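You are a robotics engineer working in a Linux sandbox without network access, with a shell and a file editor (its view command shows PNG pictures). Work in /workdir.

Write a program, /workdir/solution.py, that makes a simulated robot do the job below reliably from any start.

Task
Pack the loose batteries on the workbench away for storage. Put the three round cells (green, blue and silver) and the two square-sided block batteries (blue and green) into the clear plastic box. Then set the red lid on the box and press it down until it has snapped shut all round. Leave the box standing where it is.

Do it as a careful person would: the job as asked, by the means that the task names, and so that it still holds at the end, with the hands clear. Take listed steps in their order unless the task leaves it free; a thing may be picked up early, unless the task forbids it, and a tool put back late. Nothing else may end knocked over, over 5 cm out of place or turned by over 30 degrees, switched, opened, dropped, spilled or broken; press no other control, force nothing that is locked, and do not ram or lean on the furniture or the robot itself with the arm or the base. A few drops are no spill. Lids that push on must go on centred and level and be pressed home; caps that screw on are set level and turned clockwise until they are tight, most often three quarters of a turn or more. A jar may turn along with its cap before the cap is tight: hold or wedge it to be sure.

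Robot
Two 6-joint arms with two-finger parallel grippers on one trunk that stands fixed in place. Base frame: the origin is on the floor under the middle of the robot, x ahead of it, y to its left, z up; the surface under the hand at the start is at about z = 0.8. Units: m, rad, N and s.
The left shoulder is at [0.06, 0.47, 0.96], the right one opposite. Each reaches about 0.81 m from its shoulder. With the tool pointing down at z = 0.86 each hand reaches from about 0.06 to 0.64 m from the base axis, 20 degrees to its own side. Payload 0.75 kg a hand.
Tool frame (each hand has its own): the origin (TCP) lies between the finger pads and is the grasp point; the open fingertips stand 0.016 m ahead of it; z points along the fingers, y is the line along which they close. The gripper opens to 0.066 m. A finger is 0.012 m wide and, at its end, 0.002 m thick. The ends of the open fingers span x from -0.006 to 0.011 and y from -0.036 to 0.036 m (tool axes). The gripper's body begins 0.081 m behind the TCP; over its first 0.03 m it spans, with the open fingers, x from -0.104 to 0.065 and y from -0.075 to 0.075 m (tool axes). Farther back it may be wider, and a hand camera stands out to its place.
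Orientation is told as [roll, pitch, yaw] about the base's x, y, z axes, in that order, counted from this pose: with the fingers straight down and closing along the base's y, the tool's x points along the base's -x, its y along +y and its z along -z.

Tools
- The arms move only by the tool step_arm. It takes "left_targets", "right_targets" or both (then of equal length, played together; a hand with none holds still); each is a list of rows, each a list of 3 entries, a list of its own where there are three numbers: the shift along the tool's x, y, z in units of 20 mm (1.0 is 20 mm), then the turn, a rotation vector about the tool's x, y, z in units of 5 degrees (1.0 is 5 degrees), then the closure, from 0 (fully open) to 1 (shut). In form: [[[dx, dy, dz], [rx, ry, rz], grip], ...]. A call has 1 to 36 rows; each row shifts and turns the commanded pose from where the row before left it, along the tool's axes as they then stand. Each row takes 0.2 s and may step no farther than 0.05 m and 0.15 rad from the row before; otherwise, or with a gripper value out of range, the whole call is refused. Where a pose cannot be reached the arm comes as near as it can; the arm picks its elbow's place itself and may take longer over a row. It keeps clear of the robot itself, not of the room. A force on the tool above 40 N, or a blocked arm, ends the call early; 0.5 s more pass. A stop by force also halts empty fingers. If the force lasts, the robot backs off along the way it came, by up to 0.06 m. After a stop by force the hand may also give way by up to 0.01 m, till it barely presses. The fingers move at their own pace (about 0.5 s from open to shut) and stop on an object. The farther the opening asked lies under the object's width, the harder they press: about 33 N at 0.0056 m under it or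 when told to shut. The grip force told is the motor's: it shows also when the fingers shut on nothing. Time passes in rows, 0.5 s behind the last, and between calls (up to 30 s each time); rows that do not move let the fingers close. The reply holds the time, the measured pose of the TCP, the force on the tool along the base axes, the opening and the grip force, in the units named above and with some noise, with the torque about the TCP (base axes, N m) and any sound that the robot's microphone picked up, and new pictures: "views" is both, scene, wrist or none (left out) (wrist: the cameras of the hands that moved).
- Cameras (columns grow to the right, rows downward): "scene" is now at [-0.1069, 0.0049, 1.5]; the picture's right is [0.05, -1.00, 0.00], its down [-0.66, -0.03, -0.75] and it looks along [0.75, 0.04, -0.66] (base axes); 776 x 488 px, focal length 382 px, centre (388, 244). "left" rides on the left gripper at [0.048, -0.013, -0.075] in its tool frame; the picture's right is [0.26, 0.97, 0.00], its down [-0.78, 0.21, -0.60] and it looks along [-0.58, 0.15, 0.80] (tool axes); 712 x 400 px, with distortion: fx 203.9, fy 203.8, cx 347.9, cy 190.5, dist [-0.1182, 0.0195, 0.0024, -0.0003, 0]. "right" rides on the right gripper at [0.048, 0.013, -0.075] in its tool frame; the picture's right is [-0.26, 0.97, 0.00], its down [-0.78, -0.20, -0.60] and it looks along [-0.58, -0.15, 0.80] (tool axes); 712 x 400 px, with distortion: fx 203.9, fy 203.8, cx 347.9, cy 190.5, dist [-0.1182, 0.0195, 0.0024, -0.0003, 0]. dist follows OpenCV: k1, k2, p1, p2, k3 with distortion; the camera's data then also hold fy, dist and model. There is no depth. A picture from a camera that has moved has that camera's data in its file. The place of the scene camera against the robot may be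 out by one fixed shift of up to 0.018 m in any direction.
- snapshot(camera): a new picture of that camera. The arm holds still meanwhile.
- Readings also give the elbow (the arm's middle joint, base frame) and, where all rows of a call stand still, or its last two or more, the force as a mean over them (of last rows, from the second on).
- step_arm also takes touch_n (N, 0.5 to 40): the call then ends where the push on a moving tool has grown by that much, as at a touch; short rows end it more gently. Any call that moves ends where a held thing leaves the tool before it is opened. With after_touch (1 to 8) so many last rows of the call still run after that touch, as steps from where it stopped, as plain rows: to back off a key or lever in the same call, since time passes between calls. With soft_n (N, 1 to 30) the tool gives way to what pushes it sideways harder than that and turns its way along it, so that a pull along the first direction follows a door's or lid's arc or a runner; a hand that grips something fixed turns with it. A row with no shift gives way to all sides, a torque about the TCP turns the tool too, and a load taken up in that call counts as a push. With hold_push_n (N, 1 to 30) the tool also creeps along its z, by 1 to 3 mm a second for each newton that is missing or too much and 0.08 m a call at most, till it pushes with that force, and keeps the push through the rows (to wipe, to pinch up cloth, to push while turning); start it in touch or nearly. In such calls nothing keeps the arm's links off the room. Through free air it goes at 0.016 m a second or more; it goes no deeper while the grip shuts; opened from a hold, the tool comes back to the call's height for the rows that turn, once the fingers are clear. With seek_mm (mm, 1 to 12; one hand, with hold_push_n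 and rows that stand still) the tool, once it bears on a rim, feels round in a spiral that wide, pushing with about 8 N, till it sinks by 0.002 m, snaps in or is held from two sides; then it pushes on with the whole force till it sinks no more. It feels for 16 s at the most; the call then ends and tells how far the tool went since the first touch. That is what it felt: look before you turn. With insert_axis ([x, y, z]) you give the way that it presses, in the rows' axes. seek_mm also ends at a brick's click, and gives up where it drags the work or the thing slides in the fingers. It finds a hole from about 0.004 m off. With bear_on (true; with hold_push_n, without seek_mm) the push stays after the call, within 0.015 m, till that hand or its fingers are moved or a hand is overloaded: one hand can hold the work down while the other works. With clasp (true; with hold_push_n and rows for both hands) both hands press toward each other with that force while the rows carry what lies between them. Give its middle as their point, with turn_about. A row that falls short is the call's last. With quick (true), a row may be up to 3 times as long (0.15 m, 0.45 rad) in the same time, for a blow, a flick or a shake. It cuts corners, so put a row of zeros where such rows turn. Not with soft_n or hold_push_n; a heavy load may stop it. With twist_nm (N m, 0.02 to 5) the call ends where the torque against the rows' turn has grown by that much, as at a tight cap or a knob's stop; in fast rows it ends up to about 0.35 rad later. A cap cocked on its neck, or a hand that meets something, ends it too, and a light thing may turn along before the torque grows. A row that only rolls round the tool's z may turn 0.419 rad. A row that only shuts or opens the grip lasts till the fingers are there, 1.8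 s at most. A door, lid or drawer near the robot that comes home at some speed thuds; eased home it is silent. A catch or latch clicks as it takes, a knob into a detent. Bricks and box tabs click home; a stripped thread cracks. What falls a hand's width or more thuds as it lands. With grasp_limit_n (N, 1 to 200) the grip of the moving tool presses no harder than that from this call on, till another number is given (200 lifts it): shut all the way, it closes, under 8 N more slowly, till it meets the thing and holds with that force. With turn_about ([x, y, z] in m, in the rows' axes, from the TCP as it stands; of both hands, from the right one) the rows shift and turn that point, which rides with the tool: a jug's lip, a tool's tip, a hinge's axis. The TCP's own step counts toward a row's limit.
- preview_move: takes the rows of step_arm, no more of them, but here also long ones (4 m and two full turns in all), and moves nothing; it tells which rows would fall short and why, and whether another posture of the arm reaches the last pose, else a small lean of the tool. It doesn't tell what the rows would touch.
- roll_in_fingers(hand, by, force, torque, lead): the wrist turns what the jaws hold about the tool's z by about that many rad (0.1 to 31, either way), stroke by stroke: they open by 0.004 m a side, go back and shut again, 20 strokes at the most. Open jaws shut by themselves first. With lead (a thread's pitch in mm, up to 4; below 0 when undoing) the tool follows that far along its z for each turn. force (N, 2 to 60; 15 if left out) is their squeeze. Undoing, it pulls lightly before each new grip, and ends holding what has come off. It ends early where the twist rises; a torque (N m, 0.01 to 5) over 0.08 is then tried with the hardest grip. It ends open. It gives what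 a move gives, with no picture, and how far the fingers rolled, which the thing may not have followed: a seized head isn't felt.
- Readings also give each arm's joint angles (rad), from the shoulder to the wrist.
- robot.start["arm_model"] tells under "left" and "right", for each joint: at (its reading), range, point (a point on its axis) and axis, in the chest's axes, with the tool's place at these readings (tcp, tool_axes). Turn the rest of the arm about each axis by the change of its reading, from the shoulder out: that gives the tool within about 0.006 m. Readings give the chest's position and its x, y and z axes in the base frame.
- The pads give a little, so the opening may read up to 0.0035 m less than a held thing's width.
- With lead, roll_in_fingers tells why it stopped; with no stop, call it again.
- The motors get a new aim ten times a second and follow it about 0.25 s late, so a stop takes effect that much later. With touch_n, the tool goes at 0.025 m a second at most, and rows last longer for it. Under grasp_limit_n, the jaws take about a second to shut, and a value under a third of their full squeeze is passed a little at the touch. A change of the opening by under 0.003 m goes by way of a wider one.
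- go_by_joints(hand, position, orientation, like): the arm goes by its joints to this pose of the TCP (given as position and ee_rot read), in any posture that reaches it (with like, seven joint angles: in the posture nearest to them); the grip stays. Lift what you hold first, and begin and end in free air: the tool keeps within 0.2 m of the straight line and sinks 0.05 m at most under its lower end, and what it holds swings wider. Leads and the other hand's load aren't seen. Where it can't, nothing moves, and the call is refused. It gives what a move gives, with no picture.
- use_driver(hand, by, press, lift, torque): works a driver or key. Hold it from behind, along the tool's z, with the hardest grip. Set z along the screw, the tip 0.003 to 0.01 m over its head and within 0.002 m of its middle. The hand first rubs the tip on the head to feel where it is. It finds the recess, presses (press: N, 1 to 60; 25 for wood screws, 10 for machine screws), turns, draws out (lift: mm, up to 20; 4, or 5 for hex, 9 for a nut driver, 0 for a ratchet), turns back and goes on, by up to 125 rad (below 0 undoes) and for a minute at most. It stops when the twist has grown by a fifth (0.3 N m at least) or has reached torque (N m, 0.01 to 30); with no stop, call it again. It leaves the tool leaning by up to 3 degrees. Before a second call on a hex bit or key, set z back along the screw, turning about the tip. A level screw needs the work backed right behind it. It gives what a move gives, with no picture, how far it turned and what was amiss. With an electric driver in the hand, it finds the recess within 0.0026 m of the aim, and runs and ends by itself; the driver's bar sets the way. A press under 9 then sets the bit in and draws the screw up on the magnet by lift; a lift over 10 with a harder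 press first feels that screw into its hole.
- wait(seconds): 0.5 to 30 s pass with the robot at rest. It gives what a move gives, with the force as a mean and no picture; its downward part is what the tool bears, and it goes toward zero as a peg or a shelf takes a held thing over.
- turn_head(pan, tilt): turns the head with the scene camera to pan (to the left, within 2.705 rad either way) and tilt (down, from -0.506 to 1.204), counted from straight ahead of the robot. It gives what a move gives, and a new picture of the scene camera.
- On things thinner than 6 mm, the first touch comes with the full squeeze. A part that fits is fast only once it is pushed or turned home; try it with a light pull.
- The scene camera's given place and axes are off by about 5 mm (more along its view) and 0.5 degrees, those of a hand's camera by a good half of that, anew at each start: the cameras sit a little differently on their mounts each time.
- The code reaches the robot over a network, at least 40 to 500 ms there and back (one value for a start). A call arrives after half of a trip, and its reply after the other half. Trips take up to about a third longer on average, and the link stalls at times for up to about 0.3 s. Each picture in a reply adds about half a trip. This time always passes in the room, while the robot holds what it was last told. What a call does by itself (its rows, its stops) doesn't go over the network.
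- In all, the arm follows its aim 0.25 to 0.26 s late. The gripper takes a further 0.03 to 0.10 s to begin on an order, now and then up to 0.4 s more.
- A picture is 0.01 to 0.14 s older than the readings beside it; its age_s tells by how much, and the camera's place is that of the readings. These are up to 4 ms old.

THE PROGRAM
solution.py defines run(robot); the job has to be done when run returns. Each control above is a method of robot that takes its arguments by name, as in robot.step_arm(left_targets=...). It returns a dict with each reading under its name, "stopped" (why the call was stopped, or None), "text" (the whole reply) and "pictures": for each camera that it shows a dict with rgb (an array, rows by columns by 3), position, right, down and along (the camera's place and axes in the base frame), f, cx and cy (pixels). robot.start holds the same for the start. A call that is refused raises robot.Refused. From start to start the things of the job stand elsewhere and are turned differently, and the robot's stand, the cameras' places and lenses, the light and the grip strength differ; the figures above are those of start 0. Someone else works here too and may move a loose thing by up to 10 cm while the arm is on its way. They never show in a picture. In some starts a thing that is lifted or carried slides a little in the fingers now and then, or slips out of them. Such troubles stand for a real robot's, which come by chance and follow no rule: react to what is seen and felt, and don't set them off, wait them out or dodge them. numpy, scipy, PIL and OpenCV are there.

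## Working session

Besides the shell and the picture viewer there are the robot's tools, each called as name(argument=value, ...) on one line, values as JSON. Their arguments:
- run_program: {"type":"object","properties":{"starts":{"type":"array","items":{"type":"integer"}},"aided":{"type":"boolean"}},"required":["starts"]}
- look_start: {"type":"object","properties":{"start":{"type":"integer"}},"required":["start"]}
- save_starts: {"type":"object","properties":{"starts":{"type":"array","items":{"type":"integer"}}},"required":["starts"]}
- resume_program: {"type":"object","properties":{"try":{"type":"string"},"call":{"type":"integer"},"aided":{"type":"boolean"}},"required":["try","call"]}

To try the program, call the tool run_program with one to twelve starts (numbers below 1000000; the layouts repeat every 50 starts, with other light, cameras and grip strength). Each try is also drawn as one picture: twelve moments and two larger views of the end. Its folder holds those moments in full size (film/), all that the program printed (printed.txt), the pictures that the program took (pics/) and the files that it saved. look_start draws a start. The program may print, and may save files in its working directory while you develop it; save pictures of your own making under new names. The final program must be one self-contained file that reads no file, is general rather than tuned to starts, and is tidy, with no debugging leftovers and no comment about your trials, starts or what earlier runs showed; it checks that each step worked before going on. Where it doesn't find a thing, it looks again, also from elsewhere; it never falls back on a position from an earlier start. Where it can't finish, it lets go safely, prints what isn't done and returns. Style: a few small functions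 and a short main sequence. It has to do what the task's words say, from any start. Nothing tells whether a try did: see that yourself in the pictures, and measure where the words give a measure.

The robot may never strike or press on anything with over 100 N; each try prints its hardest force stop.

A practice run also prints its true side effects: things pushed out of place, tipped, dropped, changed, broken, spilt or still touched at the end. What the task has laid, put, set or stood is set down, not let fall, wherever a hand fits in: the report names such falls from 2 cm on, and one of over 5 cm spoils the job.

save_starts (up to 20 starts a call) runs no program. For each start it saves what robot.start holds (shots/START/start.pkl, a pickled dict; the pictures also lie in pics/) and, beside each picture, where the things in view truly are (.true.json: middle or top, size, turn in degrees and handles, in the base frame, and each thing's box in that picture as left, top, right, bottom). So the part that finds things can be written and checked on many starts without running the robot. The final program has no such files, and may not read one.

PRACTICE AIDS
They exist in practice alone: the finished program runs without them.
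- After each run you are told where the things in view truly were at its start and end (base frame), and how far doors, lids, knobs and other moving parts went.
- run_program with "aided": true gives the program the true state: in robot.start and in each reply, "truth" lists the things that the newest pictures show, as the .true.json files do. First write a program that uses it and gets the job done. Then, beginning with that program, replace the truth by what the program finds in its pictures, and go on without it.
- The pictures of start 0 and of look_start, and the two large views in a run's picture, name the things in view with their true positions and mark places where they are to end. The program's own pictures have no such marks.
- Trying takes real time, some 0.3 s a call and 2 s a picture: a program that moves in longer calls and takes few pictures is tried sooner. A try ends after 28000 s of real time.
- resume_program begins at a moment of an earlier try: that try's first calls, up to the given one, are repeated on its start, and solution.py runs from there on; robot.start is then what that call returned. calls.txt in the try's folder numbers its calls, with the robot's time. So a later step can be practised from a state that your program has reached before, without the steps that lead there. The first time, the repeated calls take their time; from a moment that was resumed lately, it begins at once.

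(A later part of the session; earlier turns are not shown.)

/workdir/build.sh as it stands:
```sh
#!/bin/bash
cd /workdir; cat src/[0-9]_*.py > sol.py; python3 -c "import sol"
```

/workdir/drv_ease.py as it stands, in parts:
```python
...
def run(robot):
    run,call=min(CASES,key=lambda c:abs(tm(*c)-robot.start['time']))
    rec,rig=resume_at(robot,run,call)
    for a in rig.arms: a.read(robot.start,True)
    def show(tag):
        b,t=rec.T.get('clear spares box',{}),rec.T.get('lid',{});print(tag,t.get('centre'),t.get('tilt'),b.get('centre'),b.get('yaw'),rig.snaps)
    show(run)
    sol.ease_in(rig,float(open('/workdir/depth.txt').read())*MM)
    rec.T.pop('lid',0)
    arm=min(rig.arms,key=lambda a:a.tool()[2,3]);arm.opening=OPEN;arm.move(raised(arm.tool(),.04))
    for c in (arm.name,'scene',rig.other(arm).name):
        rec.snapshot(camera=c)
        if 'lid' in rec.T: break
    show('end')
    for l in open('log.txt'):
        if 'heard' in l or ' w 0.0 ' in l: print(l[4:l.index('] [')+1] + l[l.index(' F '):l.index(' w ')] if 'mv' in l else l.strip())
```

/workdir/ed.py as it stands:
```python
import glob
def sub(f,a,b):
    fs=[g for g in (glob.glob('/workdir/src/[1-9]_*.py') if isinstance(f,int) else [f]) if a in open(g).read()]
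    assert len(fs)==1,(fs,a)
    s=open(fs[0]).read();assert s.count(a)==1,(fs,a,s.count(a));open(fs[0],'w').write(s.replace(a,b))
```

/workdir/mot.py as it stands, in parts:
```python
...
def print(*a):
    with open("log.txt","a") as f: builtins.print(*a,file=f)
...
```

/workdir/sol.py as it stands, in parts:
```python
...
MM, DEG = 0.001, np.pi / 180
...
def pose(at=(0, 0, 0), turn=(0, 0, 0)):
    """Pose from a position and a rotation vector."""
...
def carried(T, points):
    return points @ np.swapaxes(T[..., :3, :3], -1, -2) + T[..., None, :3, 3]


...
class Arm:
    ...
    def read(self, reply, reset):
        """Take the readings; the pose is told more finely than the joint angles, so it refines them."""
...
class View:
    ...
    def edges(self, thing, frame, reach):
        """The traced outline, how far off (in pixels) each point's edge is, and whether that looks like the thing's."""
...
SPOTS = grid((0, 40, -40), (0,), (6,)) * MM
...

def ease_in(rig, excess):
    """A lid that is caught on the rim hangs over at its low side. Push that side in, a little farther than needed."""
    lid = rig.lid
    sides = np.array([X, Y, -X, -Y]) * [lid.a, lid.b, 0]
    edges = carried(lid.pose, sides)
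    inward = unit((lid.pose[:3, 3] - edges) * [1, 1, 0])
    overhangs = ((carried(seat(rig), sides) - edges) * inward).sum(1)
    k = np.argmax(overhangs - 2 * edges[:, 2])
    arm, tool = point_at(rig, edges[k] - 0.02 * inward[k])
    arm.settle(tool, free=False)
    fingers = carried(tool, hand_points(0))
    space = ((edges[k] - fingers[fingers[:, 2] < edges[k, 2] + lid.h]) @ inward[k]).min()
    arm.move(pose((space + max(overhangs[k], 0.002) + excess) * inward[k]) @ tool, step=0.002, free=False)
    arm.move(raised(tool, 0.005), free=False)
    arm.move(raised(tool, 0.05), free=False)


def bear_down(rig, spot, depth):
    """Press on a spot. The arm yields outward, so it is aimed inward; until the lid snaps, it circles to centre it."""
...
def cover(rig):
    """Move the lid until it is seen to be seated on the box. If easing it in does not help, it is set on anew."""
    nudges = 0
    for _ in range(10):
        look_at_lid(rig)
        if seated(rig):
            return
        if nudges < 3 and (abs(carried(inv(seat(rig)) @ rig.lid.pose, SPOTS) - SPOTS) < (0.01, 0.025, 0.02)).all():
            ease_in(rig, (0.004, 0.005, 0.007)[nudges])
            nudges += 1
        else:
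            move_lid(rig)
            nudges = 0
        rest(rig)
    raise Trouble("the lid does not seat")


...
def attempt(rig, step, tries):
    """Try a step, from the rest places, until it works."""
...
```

resume_program(try="047_start69", call=372, aided=true)

```text
start 69: the program ran to its end; ended at 781 s after 10 calls; force stops 0; side effects: none; picture: runs/069_start69/film.png
truly, at the start (base frame, m): green rechargeable cell middle [0.5, 0.15, 0.807], turned 0.0 degrees; clear spares box middle [0.385, -0.002, 0.83], turned 35.0 degrees; blue rechargeable cell middle [0.44, 0.15, 0.807], turned 0.0 degrees; silver rechargeable cell middle [0.38, 0.15, 0.807], turned 0.0 degrees; block battery middle [0.549, 0.163, 0.824], turned -166.0 degrees; block battery middle [0.536, -0.005, 0.824], turned 169.0 degrees; lid middle [0.41, -0.19, 0.85], turned -90.0 degrees; steel parts dish middle [0.41, -0.19, 0.821], turned -90.0 degrees; soldering iron cord middle [0.628, 0.005, 0.808]; brass wool tip cleaner middle [0.66, -0.165, 0.814], turned -90.0 degrees; circuit board with a cold joint middle [0.65, -0.28, 0.806], turned -84.0 degrees
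truly, at the end (base frame, m): clear spares box middle [0.368, -0.008, 0.83], turned 34.0 degrees; lid middle [0.368, -0.008, 0.861], turned -145.0 degrees; soldering iron cord middle [0.628, 0.005, 0.808]; red spare board middle [0.6, 0.145, 0.804], turned -79.0 degrees; large nut middle [0.588, -0.14, 0.803], turned -90.0 degrees; steel parts dish middle [0.41, -0.19, 0.821], turned -90.0 degrees; heat dial middle [0.73, 0.05, 0.83], turned to -125.0 degrees (shut -125.0, open 125.0); soldering station switch middle [0.734, 0.088, 0.827], turned to -10.0 degrees (shut -10.0, open 10.0); soldering iron middle [0.75, -0.085, 0.838], turned 90.0 degrees; brass wool tip cleaner middle [0.66, -0.165, 0.814], turned -90.0 degrees; cross screwdriver middle [0.74, 0.205, 0.815], turned -6.0 degrees; wing nut middle [0.608, -0.215, 0.807], turned -50.0 degrees; touch stylus middle [0.681, 0.281, 0.804], turned 104.0 degrees; soldering station middle [0.8, 0.05, 0.846], turned -90.0 degrees; iron stand middle [0.761, -0.085, 0.827], turned -90.0 degrees; purple spare board middle [0.595, -0.455, 0.804], turned -113.0 degrees
truly, parts that move: heat dial turns from -125 (shut) to 125 (open) degrees: -125 at the start, -125 to -125 on the way, -125 at the end; soldering station switch turns from -10 (shut) to 10 (open) degrees: -10 at the start, -10 to -10 on the way, -10 at the end
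047_start69 None None [0.373, -0.004, 0.83] 34.0 0
end [0.368, -0.008, 0.861] 0 [0.368, -0.008, 0.83] 34.0 0
mv 2 l [0.4628 0.0561 0.9184] e [3.  0.3 3. ] F [3.1, -2.9, 0.2]
mv 4 l [0.4599 0.0561 0.8858] e [ 0.1  0.3 -1.6] F [1.3, -2.4, 0.0]
mv 5 l [0.4591 0.0567 0.8745] e [-0.6  0.9 -0.9] F [-6.6, 6.8, -1.1]
mv 6 l [0.4451 0.0474 0.8719] e [ 2.6  3.7 -3.5] F [0.6, 0.6, -1.8]
mv 7 l [0.4589 0.0551 0.879 ] e [-0.9 -0.7 -1.4] F [-0.1, -0.6, -0.3]
mv 8 l [0.4589 0.0554 0.9186] e [-0.8 -0.4 -6.8] F [-6.6, 8.4, -5.4]
```

resume_program(try="050_start161", call=370, aided=true)

```text
start 161: the program ran to its end; ended at 774 s after 12 calls; force stops 0; side effects: none; picture: runs/070_start161/film.png
truly, at the start (base frame, m): green rechargeable cell middle [0.4, 0.2, 0.807], turned 0.0 degrees; clear spares box middle [0.322, 0.068, 0.83], turned 90.0 degrees; blue rechargeable cell middle [0.34, 0.2, 0.807], turned 0.0 degrees; silver rechargeable cell middle [0.28, 0.2, 0.807], turned 0.0 degrees; block battery middle [0.461, 0.194, 0.824], turned -19.0 degrees; block battery middle [0.437, 0.024, 0.824], turned -83.0 degrees; lid middle [0.31, -0.14, 0.85], turned -90.0 degrees; steel parts dish middle [0.31, -0.14, 0.821], turned -90.0 degrees; large nut middle [0.488, -0.09, 0.803], turned -90.0 degrees; red spare board middle [0.5, 0.195, 0.804], turned -79.0 degrees; large washer middle [0.503, -0.125, 0.801], turned -10.0 degrees; wing nut middle [0.508, -0.165, 0.807], turned -50.0 degrees; touch stylus middle [0.581, 0.331, 0.804], turned 104.0 degrees; soldering iron cord middle [0.528, 0.055, 0.808]; marker pen middle [0.56, 0.43, 0.809], turned -20.0 degrees; brass wool tip cleaner middle [0.56, -0.115, 0.814], turned -90.0 degrees
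truly, at the end (base frame, m): clear spares box middle [0.323, 0.078, 0.83], turned 89.0 degrees; lid middle [0.319, 0.079, 0.866], turned -91.0 degrees; steel parts dish middle [0.31, -0.14, 0.821], turned -90.0 degrees; large nut middle [0.488, -0.09, 0.803], turned -90.0 degrees; large washer middle [0.503, -0.125, 0.801], turned -10.0 degrees; soldering iron cord middle [0.528, 0.055, 0.808]; wing nut middle [0.508, -0.165, 0.807], turned -50.0 degrees; brass wool tip cleaner middle [0.56, -0.115, 0.814], turned -90.0 degrees; black spare board middle [0.495, 0.505, 0.804], turned -116.0 degrees; soldering iron middle [0.65, -0.035, 0.838], turned 90.0 degrees; red spare board middle [0.5, 0.195, 0.804], turned -79.0 degrees; circuit board with a cold joint middle [0.55, -0.23, 0.806], turned -84.0 degrees; marker pen middle [0.56, 0.43, 0.809], turned -20.0 degrees; heat dial middle [0.63, 0.1, 0.83], turned to -125.0 degrees (shut -125.0, open 125.0); solder reel middle [0.645, -0.115, 0.813], turned -78.0 degrees; iron stand middle [0.661, -0.035, 0.827], turned -90.0 degrees
truly, parts that move: heat dial turns from -125 (shut) to 125 (open) degrees: -125 at the start, -125 to -125 on the way, -125 at the end; soldering station switch turns from -10 (shut) to 10 (open) degrees: -10 at the start, -10 to -10 on the way, -10 at the end
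050_start161 None None [0.323, 0.068, 0.83] 89.0 0
end [0.319, 0.079, 0.866] 9 [0.323, 0.078, 0.83] 89.0 0
mv 3 r [ 0.3286 -0.0381  0.9138] e [ 1.8 -3.  -2.8] F [-0.7, -0.5, -4.8]
mv 5 r [ 0.3264 -0.0345  0.8857] e [-0.4  0.7 -2.9] F [-3.8, -6.5, -5.4]
mv 6 r [ 0.3272 -0.0334  0.8888] e [0.4 1.8 0.2] F [5.7, 8.8, -0.8]
mv 7 r [ 0.3266 -0.0342  0.8768] e [-0.2  1.   0.2] F [-4.5, -8.7, -3.5]
mv 8 r [ 0.3291 -0.0163  0.8791] e [2.  0.9 2.5] F [10.2, 14.8, 2.7]
mv 9 r [ 0.3264 -0.0356  0.8819] e [-0.4 -0.4  0.3] F [-5.3, -7.5, -4.3]
mv 10 r [ 0.3272 -0.0331  0.9317] e [0.5 2.  5. ] F [-3.7, -5.2, -2.8]
```

```bash
cd /workdir && python3 - <<'E'
from ed import sub
sub(0,"k = np.argmax(overhangs - 2 * edges[:, 2])","k = np.argmin(edges[:, 2] - 0.15 * overhangs)")
sub(0,"max(overhangs[k], 0.002)","max(overhangs[k], 0.003)")
s=open('drv_ease.py').read()
s=s.replace("""    for l in open('log.txt'):
        if 'heard' in l or ' w 0.0 ' in l: print(l[4:l.index('] [')+1] + l[l.index(' F '):l.index(' w ')] if 'mv' in l else l.strip())
""","")
open('drv_ease.py','w').write(s)
E
./build.sh; python3 -c "import sol,drv_ease"; tail -5 drv_ease.py
```

```text
    arm=min(rig.arms,key=lambda a:a.tool()[2,3]);arm.opening=OPEN;arm.move(raised(arm.tool(),.04))
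    for c in (arm.name,'scene',rig.other(arm).name):
        rec.snapshot(camera=c)
        if 'lid' in rec.T: break
    show('end')
```

resume_program(try="048_start100", call=374, aided=true)

```text
start 100: the program ran to its end; ended at 763 s after 13 calls; force stops 0; side effects: none; picture: runs/071_start100/film.png
truly, at the start (base frame, m): green rechargeable cell middle [0.5, 0.1, 0.807], turned 0.0 degrees; clear spares box middle [0.382, -0.017, 0.83], turned -171.0 degrees; blue rechargeable cell middle [0.44, 0.1, 0.807], turned 0.0 degrees; silver rechargeable cell middle [0.38, 0.1, 0.807], turned 0.0 degrees; block battery middle [0.545, 0.098, 0.824], turned -146.0 degrees; block battery middle [0.363, -0.104, 0.824], turned 168.0 degrees; lid middle [0.41, -0.24, 0.85], turned -90.0 degrees; steel parts dish middle [0.41, -0.24, 0.821], turned -90.0 degrees; red spare board middle [0.6, 0.095, 0.804], turned -79.0 degrees; soldering iron cord middle [0.628, -0.045, 0.808]; brass wool tip cleaner middle [0.66, -0.215, 0.814], turned -90.0 degrees; touch stylus middle [0.681, 0.231, 0.804], turned 104.0 degrees; circuit board with a cold joint middle [0.65, -0.33, 0.806], turned -84.0 degrees; black spare board middle [0.595, 0.405, 0.804], turned -116.0 degrees
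truly, at the end (base frame, m): clear spares box middle [0.367, -0.022, 0.83], turned -172.0 degrees; lid middle [0.366, -0.019, 0.866], turned -172.0 degrees; soldering iron cord middle [0.628, -0.045, 0.808]; red spare board middle [0.6, 0.095, 0.804], turned -79.0 degrees; large nut middle [0.588, -0.19, 0.803], turned -90.0 degrees; heat dial middle [0.73, 0.0, 0.83], turned to -125.0 degrees (shut -125.0, open 125.0); steel parts dish middle [0.409, -0.237, 0.821], turned -89.0 degrees; soldering station switch middle [0.734, 0.038, 0.827], turned to -10.0 degrees (shut -10.0, open 10.0); large washer middle [0.603, -0.225, 0.801], turned -10.0 degrees; soldering iron middle [0.75, -0.135, 0.838], turned 90.0 degrees; brass wool tip cleaner middle [0.66, -0.215, 0.814], turned -90.0 degrees; wing nut middle [0.608, -0.265, 0.807], turned -50.0 degrees; cross screwdriver middle [0.74, 0.155, 0.815], turned -6.0 degrees; soldering station middle [0.8, 0.0, 0.846], turned -90.0 degrees; touch stylus middle [0.681, 0.231, 0.804], turned 104.0 degrees; iron stand middle [0.761, -0.135, 0.827], turned -90.0 degrees
truly, parts that move: heat dial turns from -125 (shut) to 125 (open) degrees: -125 at the start, -125 to -125 on the way, -125 at the end; soldering station switch turns from -10 (shut) to 10 (open) degrees: -10 at the start, -10 to -10 on the way, -10 at the end
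048_start100 None None [0.377, -0.02, 0.83] -171.0 0
end [0.366, -0.019, 0.866] 9 [0.367, -0.022, 0.83] -172.0 0
```

resume_program(try="050_start161", call=370, aided=true)

```text
start 161: the program ran to its end; ended at 774 s after 12 calls; force stops 0; side effects: none; picture: runs/072_start161/film.png
truly, at the start (base frame, m): green rechargeable cell middle [0.4, 0.2, 0.807], turned 0.0 degrees; clear spares box middle [0.322, 0.068, 0.83], turned 90.0 degrees; blue rechargeable cell middle [0.34, 0.2, 0.807], turned 0.0 degrees; silver rechargeable cell middle [0.28, 0.2, 0.807], turned 0.0 degrees; block battery middle [0.461, 0.194, 0.824], turned -19.0 degrees; block battery middle [0.437, 0.024, 0.824], turned -83.0 degrees; lid middle [0.31, -0.14, 0.85], turned -90.0 degrees; steel parts dish middle [0.31, -0.14, 0.821], turned -90.0 degrees; large nut middle [0.488, -0.09, 0.803], turned -90.0 degrees; red spare board middle [0.5, 0.195, 0.804], turned -79.0 degrees; large washer middle [0.503, -0.125, 0.801], turned -10.0 degrees; wing nut middle [0.508, -0.165, 0.807], turned -50.0 degrees; touch stylus middle [0.581, 0.331, 0.804], turned 104.0 degrees; soldering iron cord middle [0.528, 0.055, 0.808]; marker pen middle [0.56, 0.43, 0.809], turned -20.0 degrees; brass wool tip cleaner middle [0.56, -0.115, 0.814], turned -90.0 degrees
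truly, at the end (base frame, m): clear spares box middle [0.323, 0.081, 0.83], turned 89.0 degrees; lid middle [0.32, 0.082, 0.866], turned -91.0 degrees; steel parts dish middle [0.31, -0.14, 0.821], turned -90.0 degrees; large nut middle [0.488, -0.09, 0.803], turned -90.0 degrees; large washer middle [0.503, -0.125, 0.801], turned -10.0 degrees; soldering iron cord middle [0.528, 0.055, 0.808]; wing nut middle [0.508, -0.165, 0.807], turned -50.0 degrees; brass wool tip cleaner middle [0.56, -0.115, 0.814], turned -90.0 degrees; black spare board middle [0.495, 0.505, 0.804], turned -116.0 degrees; soldering iron middle [0.65, -0.035, 0.838], turned 90.0 degrees; red spare board middle [0.5, 0.195, 0.804], turned -79.0 degrees; circuit board with a cold joint middle [0.55, -0.23, 0.806], turned -84.0 degrees; marker pen middle [0.56, 0.43, 0.809], turned -20.0 degrees; heat dial middle [0.63, 0.1, 0.83], turned to -125.0 degrees (shut -125.0, open 125.0); solder reel middle [0.645, -0.115, 0.813], turned -78.0 degrees; iron stand middle [0.661, -0.035, 0.827], turned -90.0 degrees
truly, parts that move: heat dial turns from -125 (shut) to 125 (open) degrees: -125 at the start, -125 to -125 on the way, -125 at the end; soldering station switch turns from -10 (shut) to 10 (open) degrees: -10 at the start, -10 to -10 on the way, -10 at the end
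050_start161 None None [0.323, 0.068, 0.83] 89.0 0
end [0.32, 0.082, 0.866] 9 [0.323, 0.081, 0.83] 89.0 0
```

resume_program(try="048_start101", call=364, aided=true)

```text
start 101: the program ran to its end; ended at 813 s after 12 calls; force stops 0; side effects: none; picture: runs/073_start101/film.png
truly, at the start (base frame, m): green rechargeable cell middle [0.4, 0.2, 0.807], turned 0.0 degrees; clear spares box middle [0.291, 0.062, 0.83], turned 54.0 degrees; blue rechargeable cell middle [0.34, 0.2, 0.807], turned 0.0 degrees; silver rechargeable cell middle [0.28, 0.2, 0.807], turned 0.0 degrees; block battery middle [0.449, 0.159, 0.824], turned 173.0 degrees; block battery middle [0.413, -0.002, 0.824], turned -159.0 degrees; lid middle [0.31, -0.14, 0.85], turned -90.0 degrees; steel parts dish middle [0.31, -0.14, 0.821], turned -90.0 degrees; large nut middle [0.488, -0.09, 0.803], turned -90.0 degrees; red spare board middle [0.5, 0.195, 0.804], turned -79.0 degrees; large washer middle [0.503, -0.125, 0.801], turned -10.0 degrees; wing nut middle [0.508, -0.165, 0.807], turned -50.0 degrees; touch stylus middle [0.581, 0.331, 0.804], turned 104.0 degrees; soldering iron cord middle [0.528, 0.055, 0.808]; marker pen middle [0.56, 0.43, 0.809], turned -20.0 degrees; brass wool tip cleaner middle [0.56, -0.115, 0.814], turned -90.0 degrees
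truly, at the end (base frame, m): green rechargeable cell middle [0.287, 0.063, 0.811], turned 44.0 degrees; clear spares box middle [0.297, 0.073, 0.83], turned 54.0 degrees; blue rechargeable cell middle [0.272, 0.044, 0.811], turned 52.0 degrees; silver rechargeable cell middle [0.265, 0.031, 0.811], turned 52.0 degrees; block battery middle [0.326, 0.113, 0.828], turned 144.0 degrees; block battery middle [0.307, 0.089, 0.828], turned -36.0 degrees; lid middle [0.298, 0.074, 0.865], turned 54.0 degrees; steel parts dish middle [0.31, -0.14, 0.821], turned -90.0 degrees; black spare board middle [0.495, 0.505, 0.804], turned -116.0 degrees; large nut middle [0.488, -0.09, 0.803], turned -90.0 degrees; large washer middle [0.503, -0.125, 0.801], turned -10.0 degrees; soldering iron cord middle [0.528, 0.055, 0.808]; marker pen middle [0.56, 0.43, 0.809], turned -20.0 degrees; wing nut middle [0.508, -0.165, 0.807], turned -50.0 degrees; brass wool tip cleaner middle [0.56, -0.115, 0.814], turned -90.0 degrees; red spare board middle [0.5, 0.195, 0.804], turned -79.0 degrees
truly, parts that move: parts scale tare button slides from 0 (shut) to 2 (open) mm: -0 at the start, -0 to -0 on the way, -0 at the end; soldering station switch turns from -10 (shut) to 10 (open) degrees: -10 at the start, -10 to -10 on the way, -10 at the end; heat dial turns from -125 (shut) to 125 (open) degrees: -125 at the start, -125 to -125 on the way, -125 at the end
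048_start101 None None [0.292, 0.067, 0.83] 54.0 0
end [0.298, 0.074, 0.865] 4 [0.297, 0.073, 0.83] 54.0 0
```

resume_program(try="050_start204", call=401, aided=true)

```text
start 204: the program ran to its end; ended at 895 s after 11 calls; force stops 0; side effects: none; picture: runs/074_start204/film.png
truly, at the start (base frame, m): green rechargeable cell middle [0.5, 0.2, 0.807], turned 0.0 degrees; clear spares box middle [0.411, 0.044, 0.83], turned 154.0 degrees; blue rechargeable cell middle [0.44, 0.2, 0.807], turned 0.0 degrees; silver rechargeable cell middle [0.38, 0.2, 0.807], turned 0.0 degrees; block battery middle [0.561, 0.082, 0.824], turned -128.0 degrees; block battery middle [0.554, -0.061, 0.824], turned -131.0 degrees; lid middle [0.41, -0.14, 0.85], turned -90.0 degrees; steel parts dish middle [0.41, -0.14, 0.821], turned -90.0 degrees; soldering iron cord middle [0.628, 0.055, 0.808]; red spare board middle [0.6, 0.195, 0.804], turned -79.0 degrees; brass wool tip cleaner middle [0.66, -0.115, 0.814], turned -90.0 degrees
truly, at the end (base frame, m): green rechargeable cell middle [0.444, 0.033, 0.811], turned -28.0 degrees; clear spares box middle [0.407, 0.048, 0.83], turned 153.0 degrees; blue rechargeable cell middle [0.454, 0.024, 0.811], turned 152.0 degrees; silver rechargeable cell middle [0.421, 0.04, 0.811], turned -17.0 degrees; block battery middle [0.375, 0.049, 0.828], turned 155.0 degrees; lid middle [0.406, 0.045, 0.866], turned 151.0 degrees; large nut middle [0.588, -0.09, 0.803], turned -90.0 degrees; soldering iron cord middle [0.628, 0.055, 0.808]; steel parts dish middle [0.41, -0.14, 0.821], turned -90.0 degrees; large washer middle [0.603, -0.125, 0.801], turned -10.0 degrees; brass wool tip cleaner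 middle [0.66, -0.115, 0.814], turned -90.0 degrees; wing nut middle [0.608, -0.165, 0.807], turned -50.0 degrees; soldering iron middle [0.75, -0.035, 0.838], turned 90.0 degrees; red spare board middle [0.6, 0.195, 0.804], turned -79.0 degrees; heat dial middle [0.73, 0.1, 0.83], turned to -125.0 degrees (shut -125.0, open 125.0); solder reel middle [0.745, -0.115, 0.813], turned -78.0 degrees
truly, parts that move: heat dial turns from -125 (shut) to 125 (open) degrees: -125 at the start, -125 to -125 on the way, -125 at the end; soldering station switch turns from -10 (shut) to 10 (open) degrees: -10 at the start, -10 to -10 on the way, -10 at the end
050_start204 None None [0.411, 0.045, 0.83] 153.0 0
end [0.406, 0.045, 0.866] 8 [0.407, 0.048, 0.83] 153.0 0
```

resume_program(try="046_start60", call=377, aided=true)

```text
start 60: the program ran to its end; ended at 799 s after 11 calls; force stops 0; side effects: none; picture: runs/075_start60/film.png
truly, at the start (base frame, m): green rechargeable cell middle [0.45, 0.15, 0.807], turned 0.0 degrees; clear spares box middle [0.335, -0.028, 0.83], turned 7.0 degrees; blue rechargeable cell middle [0.39, 0.15, 0.807], turned 0.0 degrees; silver rechargeable cell middle [0.33, 0.15, 0.807], turned 0.0 degrees; block battery middle [0.465, 0.066, 0.824], turned -55.0 degrees; block battery middle [0.498, -0.162, 0.824], turned 70.0 degrees; lid middle [0.36, -0.19, 0.85], turned -90.0 degrees; steel parts dish middle [0.36, -0.19, 0.821], turned -90.0 degrees; red spare board middle [0.55, 0.145, 0.804], turned -79.0 degrees; touch stylus middle [0.631, 0.281, 0.804], turned 104.0 degrees; large nut middle [0.538, -0.14, 0.803], turned -90.0 degrees; soldering iron cord middle [0.578, 0.005, 0.808];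 large washer middle [0.553, -0.175, 0.801], turned -10.0 degrees; wing nut middle [0.558, -0.215, 0.807], turned -50.0 degrees; marker pen middle [0.61, 0.38, 0.809], turned -20.0 degrees; cross screwdriver middle [0.69, 0.205, 0.815], turned -6.0 degrees
truly, at the end (base frame, m): green rechargeable cell middle [0.376, -0.022, 0.811], turned 7.0 degrees; clear spares box middle [0.357, -0.028, 0.83], turned 7.0 degrees; blue rechargeable cell middle [0.396, -0.023, 0.811], turned 3.0 degrees; silver rechargeable cell middle [0.41, -0.023, 0.811], turned 3.0 degrees; block battery middle [0.317, -0.038, 0.828], turned -113.0 degrees; block battery middle [0.35, -0.021, 0.828], turned 7.0 degrees; lid middle [0.358, -0.023, 0.868], turned 7.0 degrees; steel parts dish middle [0.361, -0.186, 0.821], turned -89.0 degrees; black spare board middle [0.545, 0.455, 0.804], turned -116.0 degrees; large nut middle [0.538, -0.14, 0.803], turned -90.0 degrees; soldering iron cord middle [0.578, 0.005, 0.808]; large washer middle [0.553, -0.175, 0.801], turned -10.0 degrees; wing nut middle [0.558, -0.215, 0.807], turned -50.0 degrees; red spare board middle [0.55, 0.145, 0.804], turned -79.0 degrees; marker pen middle [0.61, 0.38, 0.809], turned -20.0 degrees; brass wool tip cleaner middle [0.61, -0.165, 0.814], turned -90.0 degrees
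truly, parts that move: soldering station switch turns from -10 (shut) to 10 (open) degrees: -10 at the start, -10 to -10 on the way, -10 at the end; heat dial turns from -125 (shut) to 125 (open) degrees: -125 at the start, -125 to -125 on the way, -125 at the end
046_start60 None None [0.346, -0.029, 0.83] 7.0 0
end [0.358, -0.023, 0.868] 11 [0.357, -0.028, 0.83] 7.0 0
```

```bash
cd /workdir && python3 - <<'E'
from ed import sub
sub(0,'''    """A lid that is caught on the rim hangs over at its low side. Push that side in, a little farther than needed."""
''','''    """A lid that is caught on the rim hangs over where it dips. Push it in from there, a long side before an end."""
''')
sub(0,"    k = np.argmin(edges[:, 2] - 0.15 * overhangs)\n","    k = np.argmax((lid.pose[2, 3] - edges[:, 2]) * [1, 3, 1, 3] + 0.2 * overhangs)\n")
sub(0,"(space + max(overhangs[k], 0.003) + excess)","(space + max(overhangs[k], least))")
sub(0,"def ease_in(rig, excess):","def ease_in(rig, least):")
sub(0,"ease_in(rig, (0.004, 0.005, 0.007)[nudges])","ease_in(rig, (0.006, 0.006, 0.007, 0.009)[nudges])")
sub(0,"if nudges < 3 and","if nudges < 4 and")
s=open('drv_ease.py').read()
a=s.index("    sol.ease_in(rig,")
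s=s[:a]+'''    oe=sol.ease_in
    def ease(rig,d):
        R=rig.lid.pose[:3,:3];show('ease %.1f %.1f'%(R[2,0]/DEG,R[2,1]/DEG));oe(rig,d)
    sol.ease_in=ease
    ease(rig,.006)
    sol.attempt(rig,sol.cover,2);show('cover')
    sol.bear_down(rig,carried(rig.lid.pose,SPOTS)[0],.018);rec.snapshot(camera='scene');show('end')
'''
open('drv_ease.py','w').write(s)
E
./build.sh; python3 -c "import sol,drv_ease"; grep -n "def ease_in" -A16 sol.py
```

```text
1286:def ease_in(rig, least):
1287-    """A lid that is caught on the rim hangs over where it dips. Push it in from there, a long side before an end."""
1288-    lid = rig.lid
1289-    sides = np.array([X, Y, -X, -Y]) * [lid.a, lid.b, 0]
1290-    edges = carried(lid.pose, sides)
1291-    inward = unit((lid.pose[:3, 3] - edges) * [1, 1, 0])
1292-    overhangs = ((carried(seat(rig), sides) - edges) * inward).sum(1)
1293-    k = np.argmax((lid.pose[2, 3] - edges[:, 2]) * [1, 3, 1, 3] + 0.2 * overhangs)
1294-    arm, tool = point_at(rig, edges[k] - 0.02 * inward[k])
1295-    arm.settle(tool, free=False)
1296-    fingers = carried(tool, hand_points(0))
1297-    space = ((edges[k] - fingers[fingers[:, 2] < edges[k, 2] + lid.h]) @ inward[k]).min()
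1298-    arm.move(pose((space + max(overhangs[k], least)) * inward[k]) @ tool, step=0.002, free=False)
1299-    arm.move(raised(tool, 0.005), free=False)
1300-    arm.move(raised(tool, 0.05), free=False)
1301-
1302-
```

resume_program(try="046_start60", call=377, aided=true)

```text
start 60: the program ran to its end; ended at 1054 s after 102 calls; force stops 0; side effects: none; picture: runs/076_start60/film.png
truly, at the start (base frame, m): green rechargeable cell middle [0.45, 0.15, 0.807], turned 0.0 degrees; clear spares box middle [0.335, -0.028, 0.83], turned 7.0 degrees; blue rechargeable cell middle [0.39, 0.15, 0.807], turned 0.0 degrees; silver rechargeable cell middle [0.33, 0.15, 0.807], turned 0.0 degrees; block battery middle [0.465, 0.066, 0.824], turned -55.0 degrees; block battery middle [0.498, -0.162, 0.824], turned 70.0 degrees; lid middle [0.36, -0.19, 0.85], turned -90.0 degrees; steel parts dish middle [0.36, -0.19, 0.821], turned -90.0 degrees; red spare board middle [0.55, 0.145, 0.804], turned -79.0 degrees; touch stylus middle [0.631, 0.281, 0.804], turned 104.0 degrees; large nut middle [0.538, -0.14, 0.803], turned -90.0 degrees; soldering iron cord middle [0.578, 0.005, 0.808]; large washer middle [0.553, -0.175, 0.801], turned -10.0 degrees; wing nut middle [0.558, -0.215, 0.807], turned -50.0 degrees; marker pen middle [0.61, 0.38, 0.809], turned -20.0 degrees; cross screwdriver middle [0.69, 0.205, 0.815], turned -6.0 degrees
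truly, at the end (base frame, m): green rechargeable cell middle [0.375, -0.024, 0.811], turned 8.0 degrees; clear spares box middle [0.355, -0.029, 0.83], turned 8.0 degrees; blue rechargeable cell middle [0.394, -0.024, 0.811], turned 3.0 degrees; block battery middle [0.349, -0.023, 0.828], turned 7.0 degrees; lid middle [0.355, -0.029, 0.859], turned 8.0 degrees; steel parts dish middle [0.361, -0.186, 0.821], turned -89.0 degrees; large nut middle [0.538, -0.14, 0.803], turned -90.0 degrees; soldering iron cord middle [0.578, 0.005, 0.808]; large washer middle [0.553, -0.175, 0.801], turned -10.0 degrees; red spare board middle [0.55, 0.145, 0.804], turned -79.0 degrees; wing nut middle [0.558, -0.215, 0.807], turned -50.0 degrees; brass wool tip cleaner middle [0.61, -0.165, 0.814], turned -90.0 degrees; soldering iron middle [0.7, -0.085, 0.838], turned 90.0 degrees; black spare board middle [0.545, 0.455, 0.804], turned -116.0 degrees; heat dial middle [0.68, 0.05, 0.83], turned to -125.0 degrees (shut -125.0, open 125.0); soldering station switch middle [0.684, 0.088, 0.827], turned to -10.0 degrees (shut -10.0, open 10.0)
truly, parts that move: heat dial turns from -125 (shut) to 125 (open) degrees: -125 at the start, -125 to -125 on the way, -125 at the end; soldering station switch turns from -10 (shut) to 10 (open) degrees: -10 at the start, -10 to -10 on the way, -10 at the end; fan rotor turns from 0 (shut) to 360 (open) degrees: -0 at the start, -0 to -0 on the way, -0 at the end
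046_start60 None None [0.346, -0.029, 0.83] 7.0 0
ease -4.1 1.9 None None [0.346, -0.029, 0.83] 7.0 0
cover: the fingers missed the red lid
ease 0.1 -11.2 [0.353, -0.011, 0.865] 11 [0.354, -0.024, 0.83] 8.0 0
cover [0.355, -0.03, 0.861] 0 [0.355, -0.029, 0.83] 8.0 0
end [0.355, -0.029, 0.859] 0 [0.355, -0.029, 0.83] 8.0 1
```

resume_program(try="050_start204", call=401, aided=true)

```text
start 204: the program ran to its end; ended at 963 s after 32 calls; force stops 0; side effects: none; picture: runs/077_start204/film.png
truly, at the start (base frame, m): green rechargeable cell middle [0.5, 0.2, 0.807], turned 0.0 degrees; clear spares box middle [0.411, 0.044, 0.83], turned 154.0 degrees; blue rechargeable cell middle [0.44, 0.2, 0.807], turned 0.0 degrees; silver rechargeable cell middle [0.38, 0.2, 0.807], turned 0.0 degrees; block battery middle [0.561, 0.082, 0.824], turned -128.0 degrees; block battery middle [0.554, -0.061, 0.824], turned -131.0 degrees; lid middle [0.41, -0.14, 0.85], turned -90.0 degrees; steel parts dish middle [0.41, -0.14, 0.821], turned -90.0 degrees; soldering iron cord middle [0.628, 0.055, 0.808]; red spare board middle [0.6, 0.195, 0.804], turned -79.0 degrees; brass wool tip cleaner middle [0.66, -0.115, 0.814], turned -90.0 degrees
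truly, at the end (base frame, m): green rechargeable cell middle [0.45, 0.032, 0.811], turned -28.0 degrees; clear spares box middle [0.414, 0.047, 0.83], turned 153.0 degrees; blue rechargeable cell middle [0.461, 0.023, 0.811], turned 152.0 degrees; lid middle [0.414, 0.047, 0.859], turned 153.0 degrees; steel parts dish middle [0.41, -0.14, 0.821], turned -90.0 degrees; soldering iron cord middle [0.628, 0.055, 0.808]; large nut middle [0.588, -0.09, 0.803], turned -90.0 degrees; red spare board middle [0.6, 0.195, 0.804], turned -79.0 degrees; large washer middle [0.603, -0.125, 0.801], turned -10.0 degrees; wing nut middle [0.608, -0.165, 0.807], turned -50.0 degrees; brass wool tip cleaner middle [0.66, -0.115, 0.814], turned -90.0 degrees; heat dial middle [0.73, 0.1, 0.83], turned to -125.0 degrees (shut -125.0, open 125.0); soldering iron middle [0.75, -0.035, 0.838], turned 90.0 degrees; soldering station switch middle [0.734, 0.138, 0.827], turned to -10.0 degrees (shut -10.0, open 10.0); iron stand middle [0.761, -0.035, 0.827], turned -90.0 degrees; circuit board with a cold joint middle [0.65, -0.23, 0.806], turned -84.0 degrees
truly, parts that move: heat dial turns from -125 (shut) to 125 (open) degrees: -125 at the start, -125 to -125 on the way, -125 at the end; soldering station switch turns from -10 (shut) to 10 (open) degrees: -10 at the start, -10 to -10 on the way, -10 at the end
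050_start204 None None [0.411, 0.045, 0.83] 153.0 0
ease -3.4 2.5 None None [0.411, 0.045, 0.83] 153.0 0
cover [0.413, 0.049, 0.861] 0 [0.413, 0.048, 0.83] 153.0 0
end [0.414, 0.047, 0.859] 0 [0.414, 0.047, 0.83] 153.0 1
```

resume_program(try="050_start161", call=370, aided=true)

```text
start 161: the program ran to its end; ended at 1281 s after 254 calls; force stops 0; side effects: none; picture: runs/078_start161/film.png
truly, at the start (base frame, m): green rechargeable cell middle [0.4, 0.2, 0.807], turned 0.0 degrees; clear spares box middle [0.322, 0.068, 0.83], turned 90.0 degrees; blue rechargeable cell middle [0.34, 0.2, 0.807], turned 0.0 degrees; silver rechargeable cell middle [0.28, 0.2, 0.807], turned 0.0 degrees; block battery middle [0.461, 0.194, 0.824], turned -19.0 degrees; block battery middle [0.437, 0.024, 0.824], turned -83.0 degrees; lid middle [0.31, -0.14, 0.85], turned -90.0 degrees; steel parts dish middle [0.31, -0.14, 0.821], turned -90.0 degrees; large nut middle [0.488, -0.09, 0.803], turned -90.0 degrees; red spare board middle [0.5, 0.195, 0.804], turned -79.0 degrees; large washer middle [0.503, -0.125, 0.801], turned -10.0 degrees; wing nut middle [0.508, -0.165, 0.807], turned -50.0 degrees; touch stylus middle [0.581, 0.331, 0.804], turned 104.0 degrees; soldering iron cord middle [0.528, 0.055, 0.808]; marker pen middle [0.56, 0.43, 0.809], turned -20.0 degrees; brass wool tip cleaner middle [0.56, -0.115, 0.814], turned -90.0 degrees
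truly, at the end (base frame, m): clear spares box middle [0.326, 0.074, 0.83], turned 91.0 degrees; lid middle [0.326, 0.074, 0.859], turned -89.0 degrees; soldering iron cord middle [0.528, 0.055, 0.808]; steel parts dish middle [0.31, -0.14, 0.821], turned -90.0 degrees; red spare board middle [0.5, 0.195, 0.804], turned -79.0 degrees; large nut middle [0.488, -0.09, 0.803], turned -90.0 degrees; large washer middle [0.503, -0.125, 0.801], turned -10.0 degrees; heat dial middle [0.63, 0.1, 0.83], turned to -125.0 degrees (shut -125.0, open 125.0); brass wool tip cleaner middle [0.56, -0.115, 0.814], turned -90.0 degrees; wing nut middle [0.508, -0.165, 0.807], turned -50.0 degrees; purple spare board middle [0.495, -0.405, 0.804], turned -113.0 degrees; soldering station switch middle [0.634, 0.138, 0.827], turned to -10.0 degrees (shut -10.0, open 10.0); soldering iron middle [0.65, -0.035, 0.838], turned 90.0 degrees; pliers middle [0.581, -0.471, 0.807], turned 2.0 degrees; cross screwdriver middle [0.64, 0.255, 0.815], turned -6.0 degrees; iron stand middle [0.661, -0.035, 0.827], turned -90.0 degrees
truly, parts that move: heat dial turns from -125 (shut) to 125 (open) degrees: -125 at the start, -125 to -125 on the way, -125 at the end; soldering station switch turns from -10 (shut) to 10 (open) degrees: -10 at the start, -10 to -10 on the way, -10 at the end; fume fan switch turns from -10 (shut) to 10 (open) degrees: -10 at the start, -10 to -10 on the way, -10 at the end
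050_start161 None None [0.323, 0.068, 0.83] 89.0 0
ease 4.6 -2.4 None None [0.323, 0.068, 0.83] 89.0 0
ease 8.3 -6.5 [0.317, 0.064, 0.87] 11 [0.323, 0.079, 0.83] 89.0 0
ease -3.0 -6.9 [0.32, 0.076, 0.867] 7 [0.322, 0.075, 0.83] 91.0 0
cover [0.325, 0.075, 0.861] 0 [0.325, 0.075, 0.83] 91.0 0
end [0.326, 0.074, 0.859] 0 [0.326, 0.074, 0.83] 91.0 1
```

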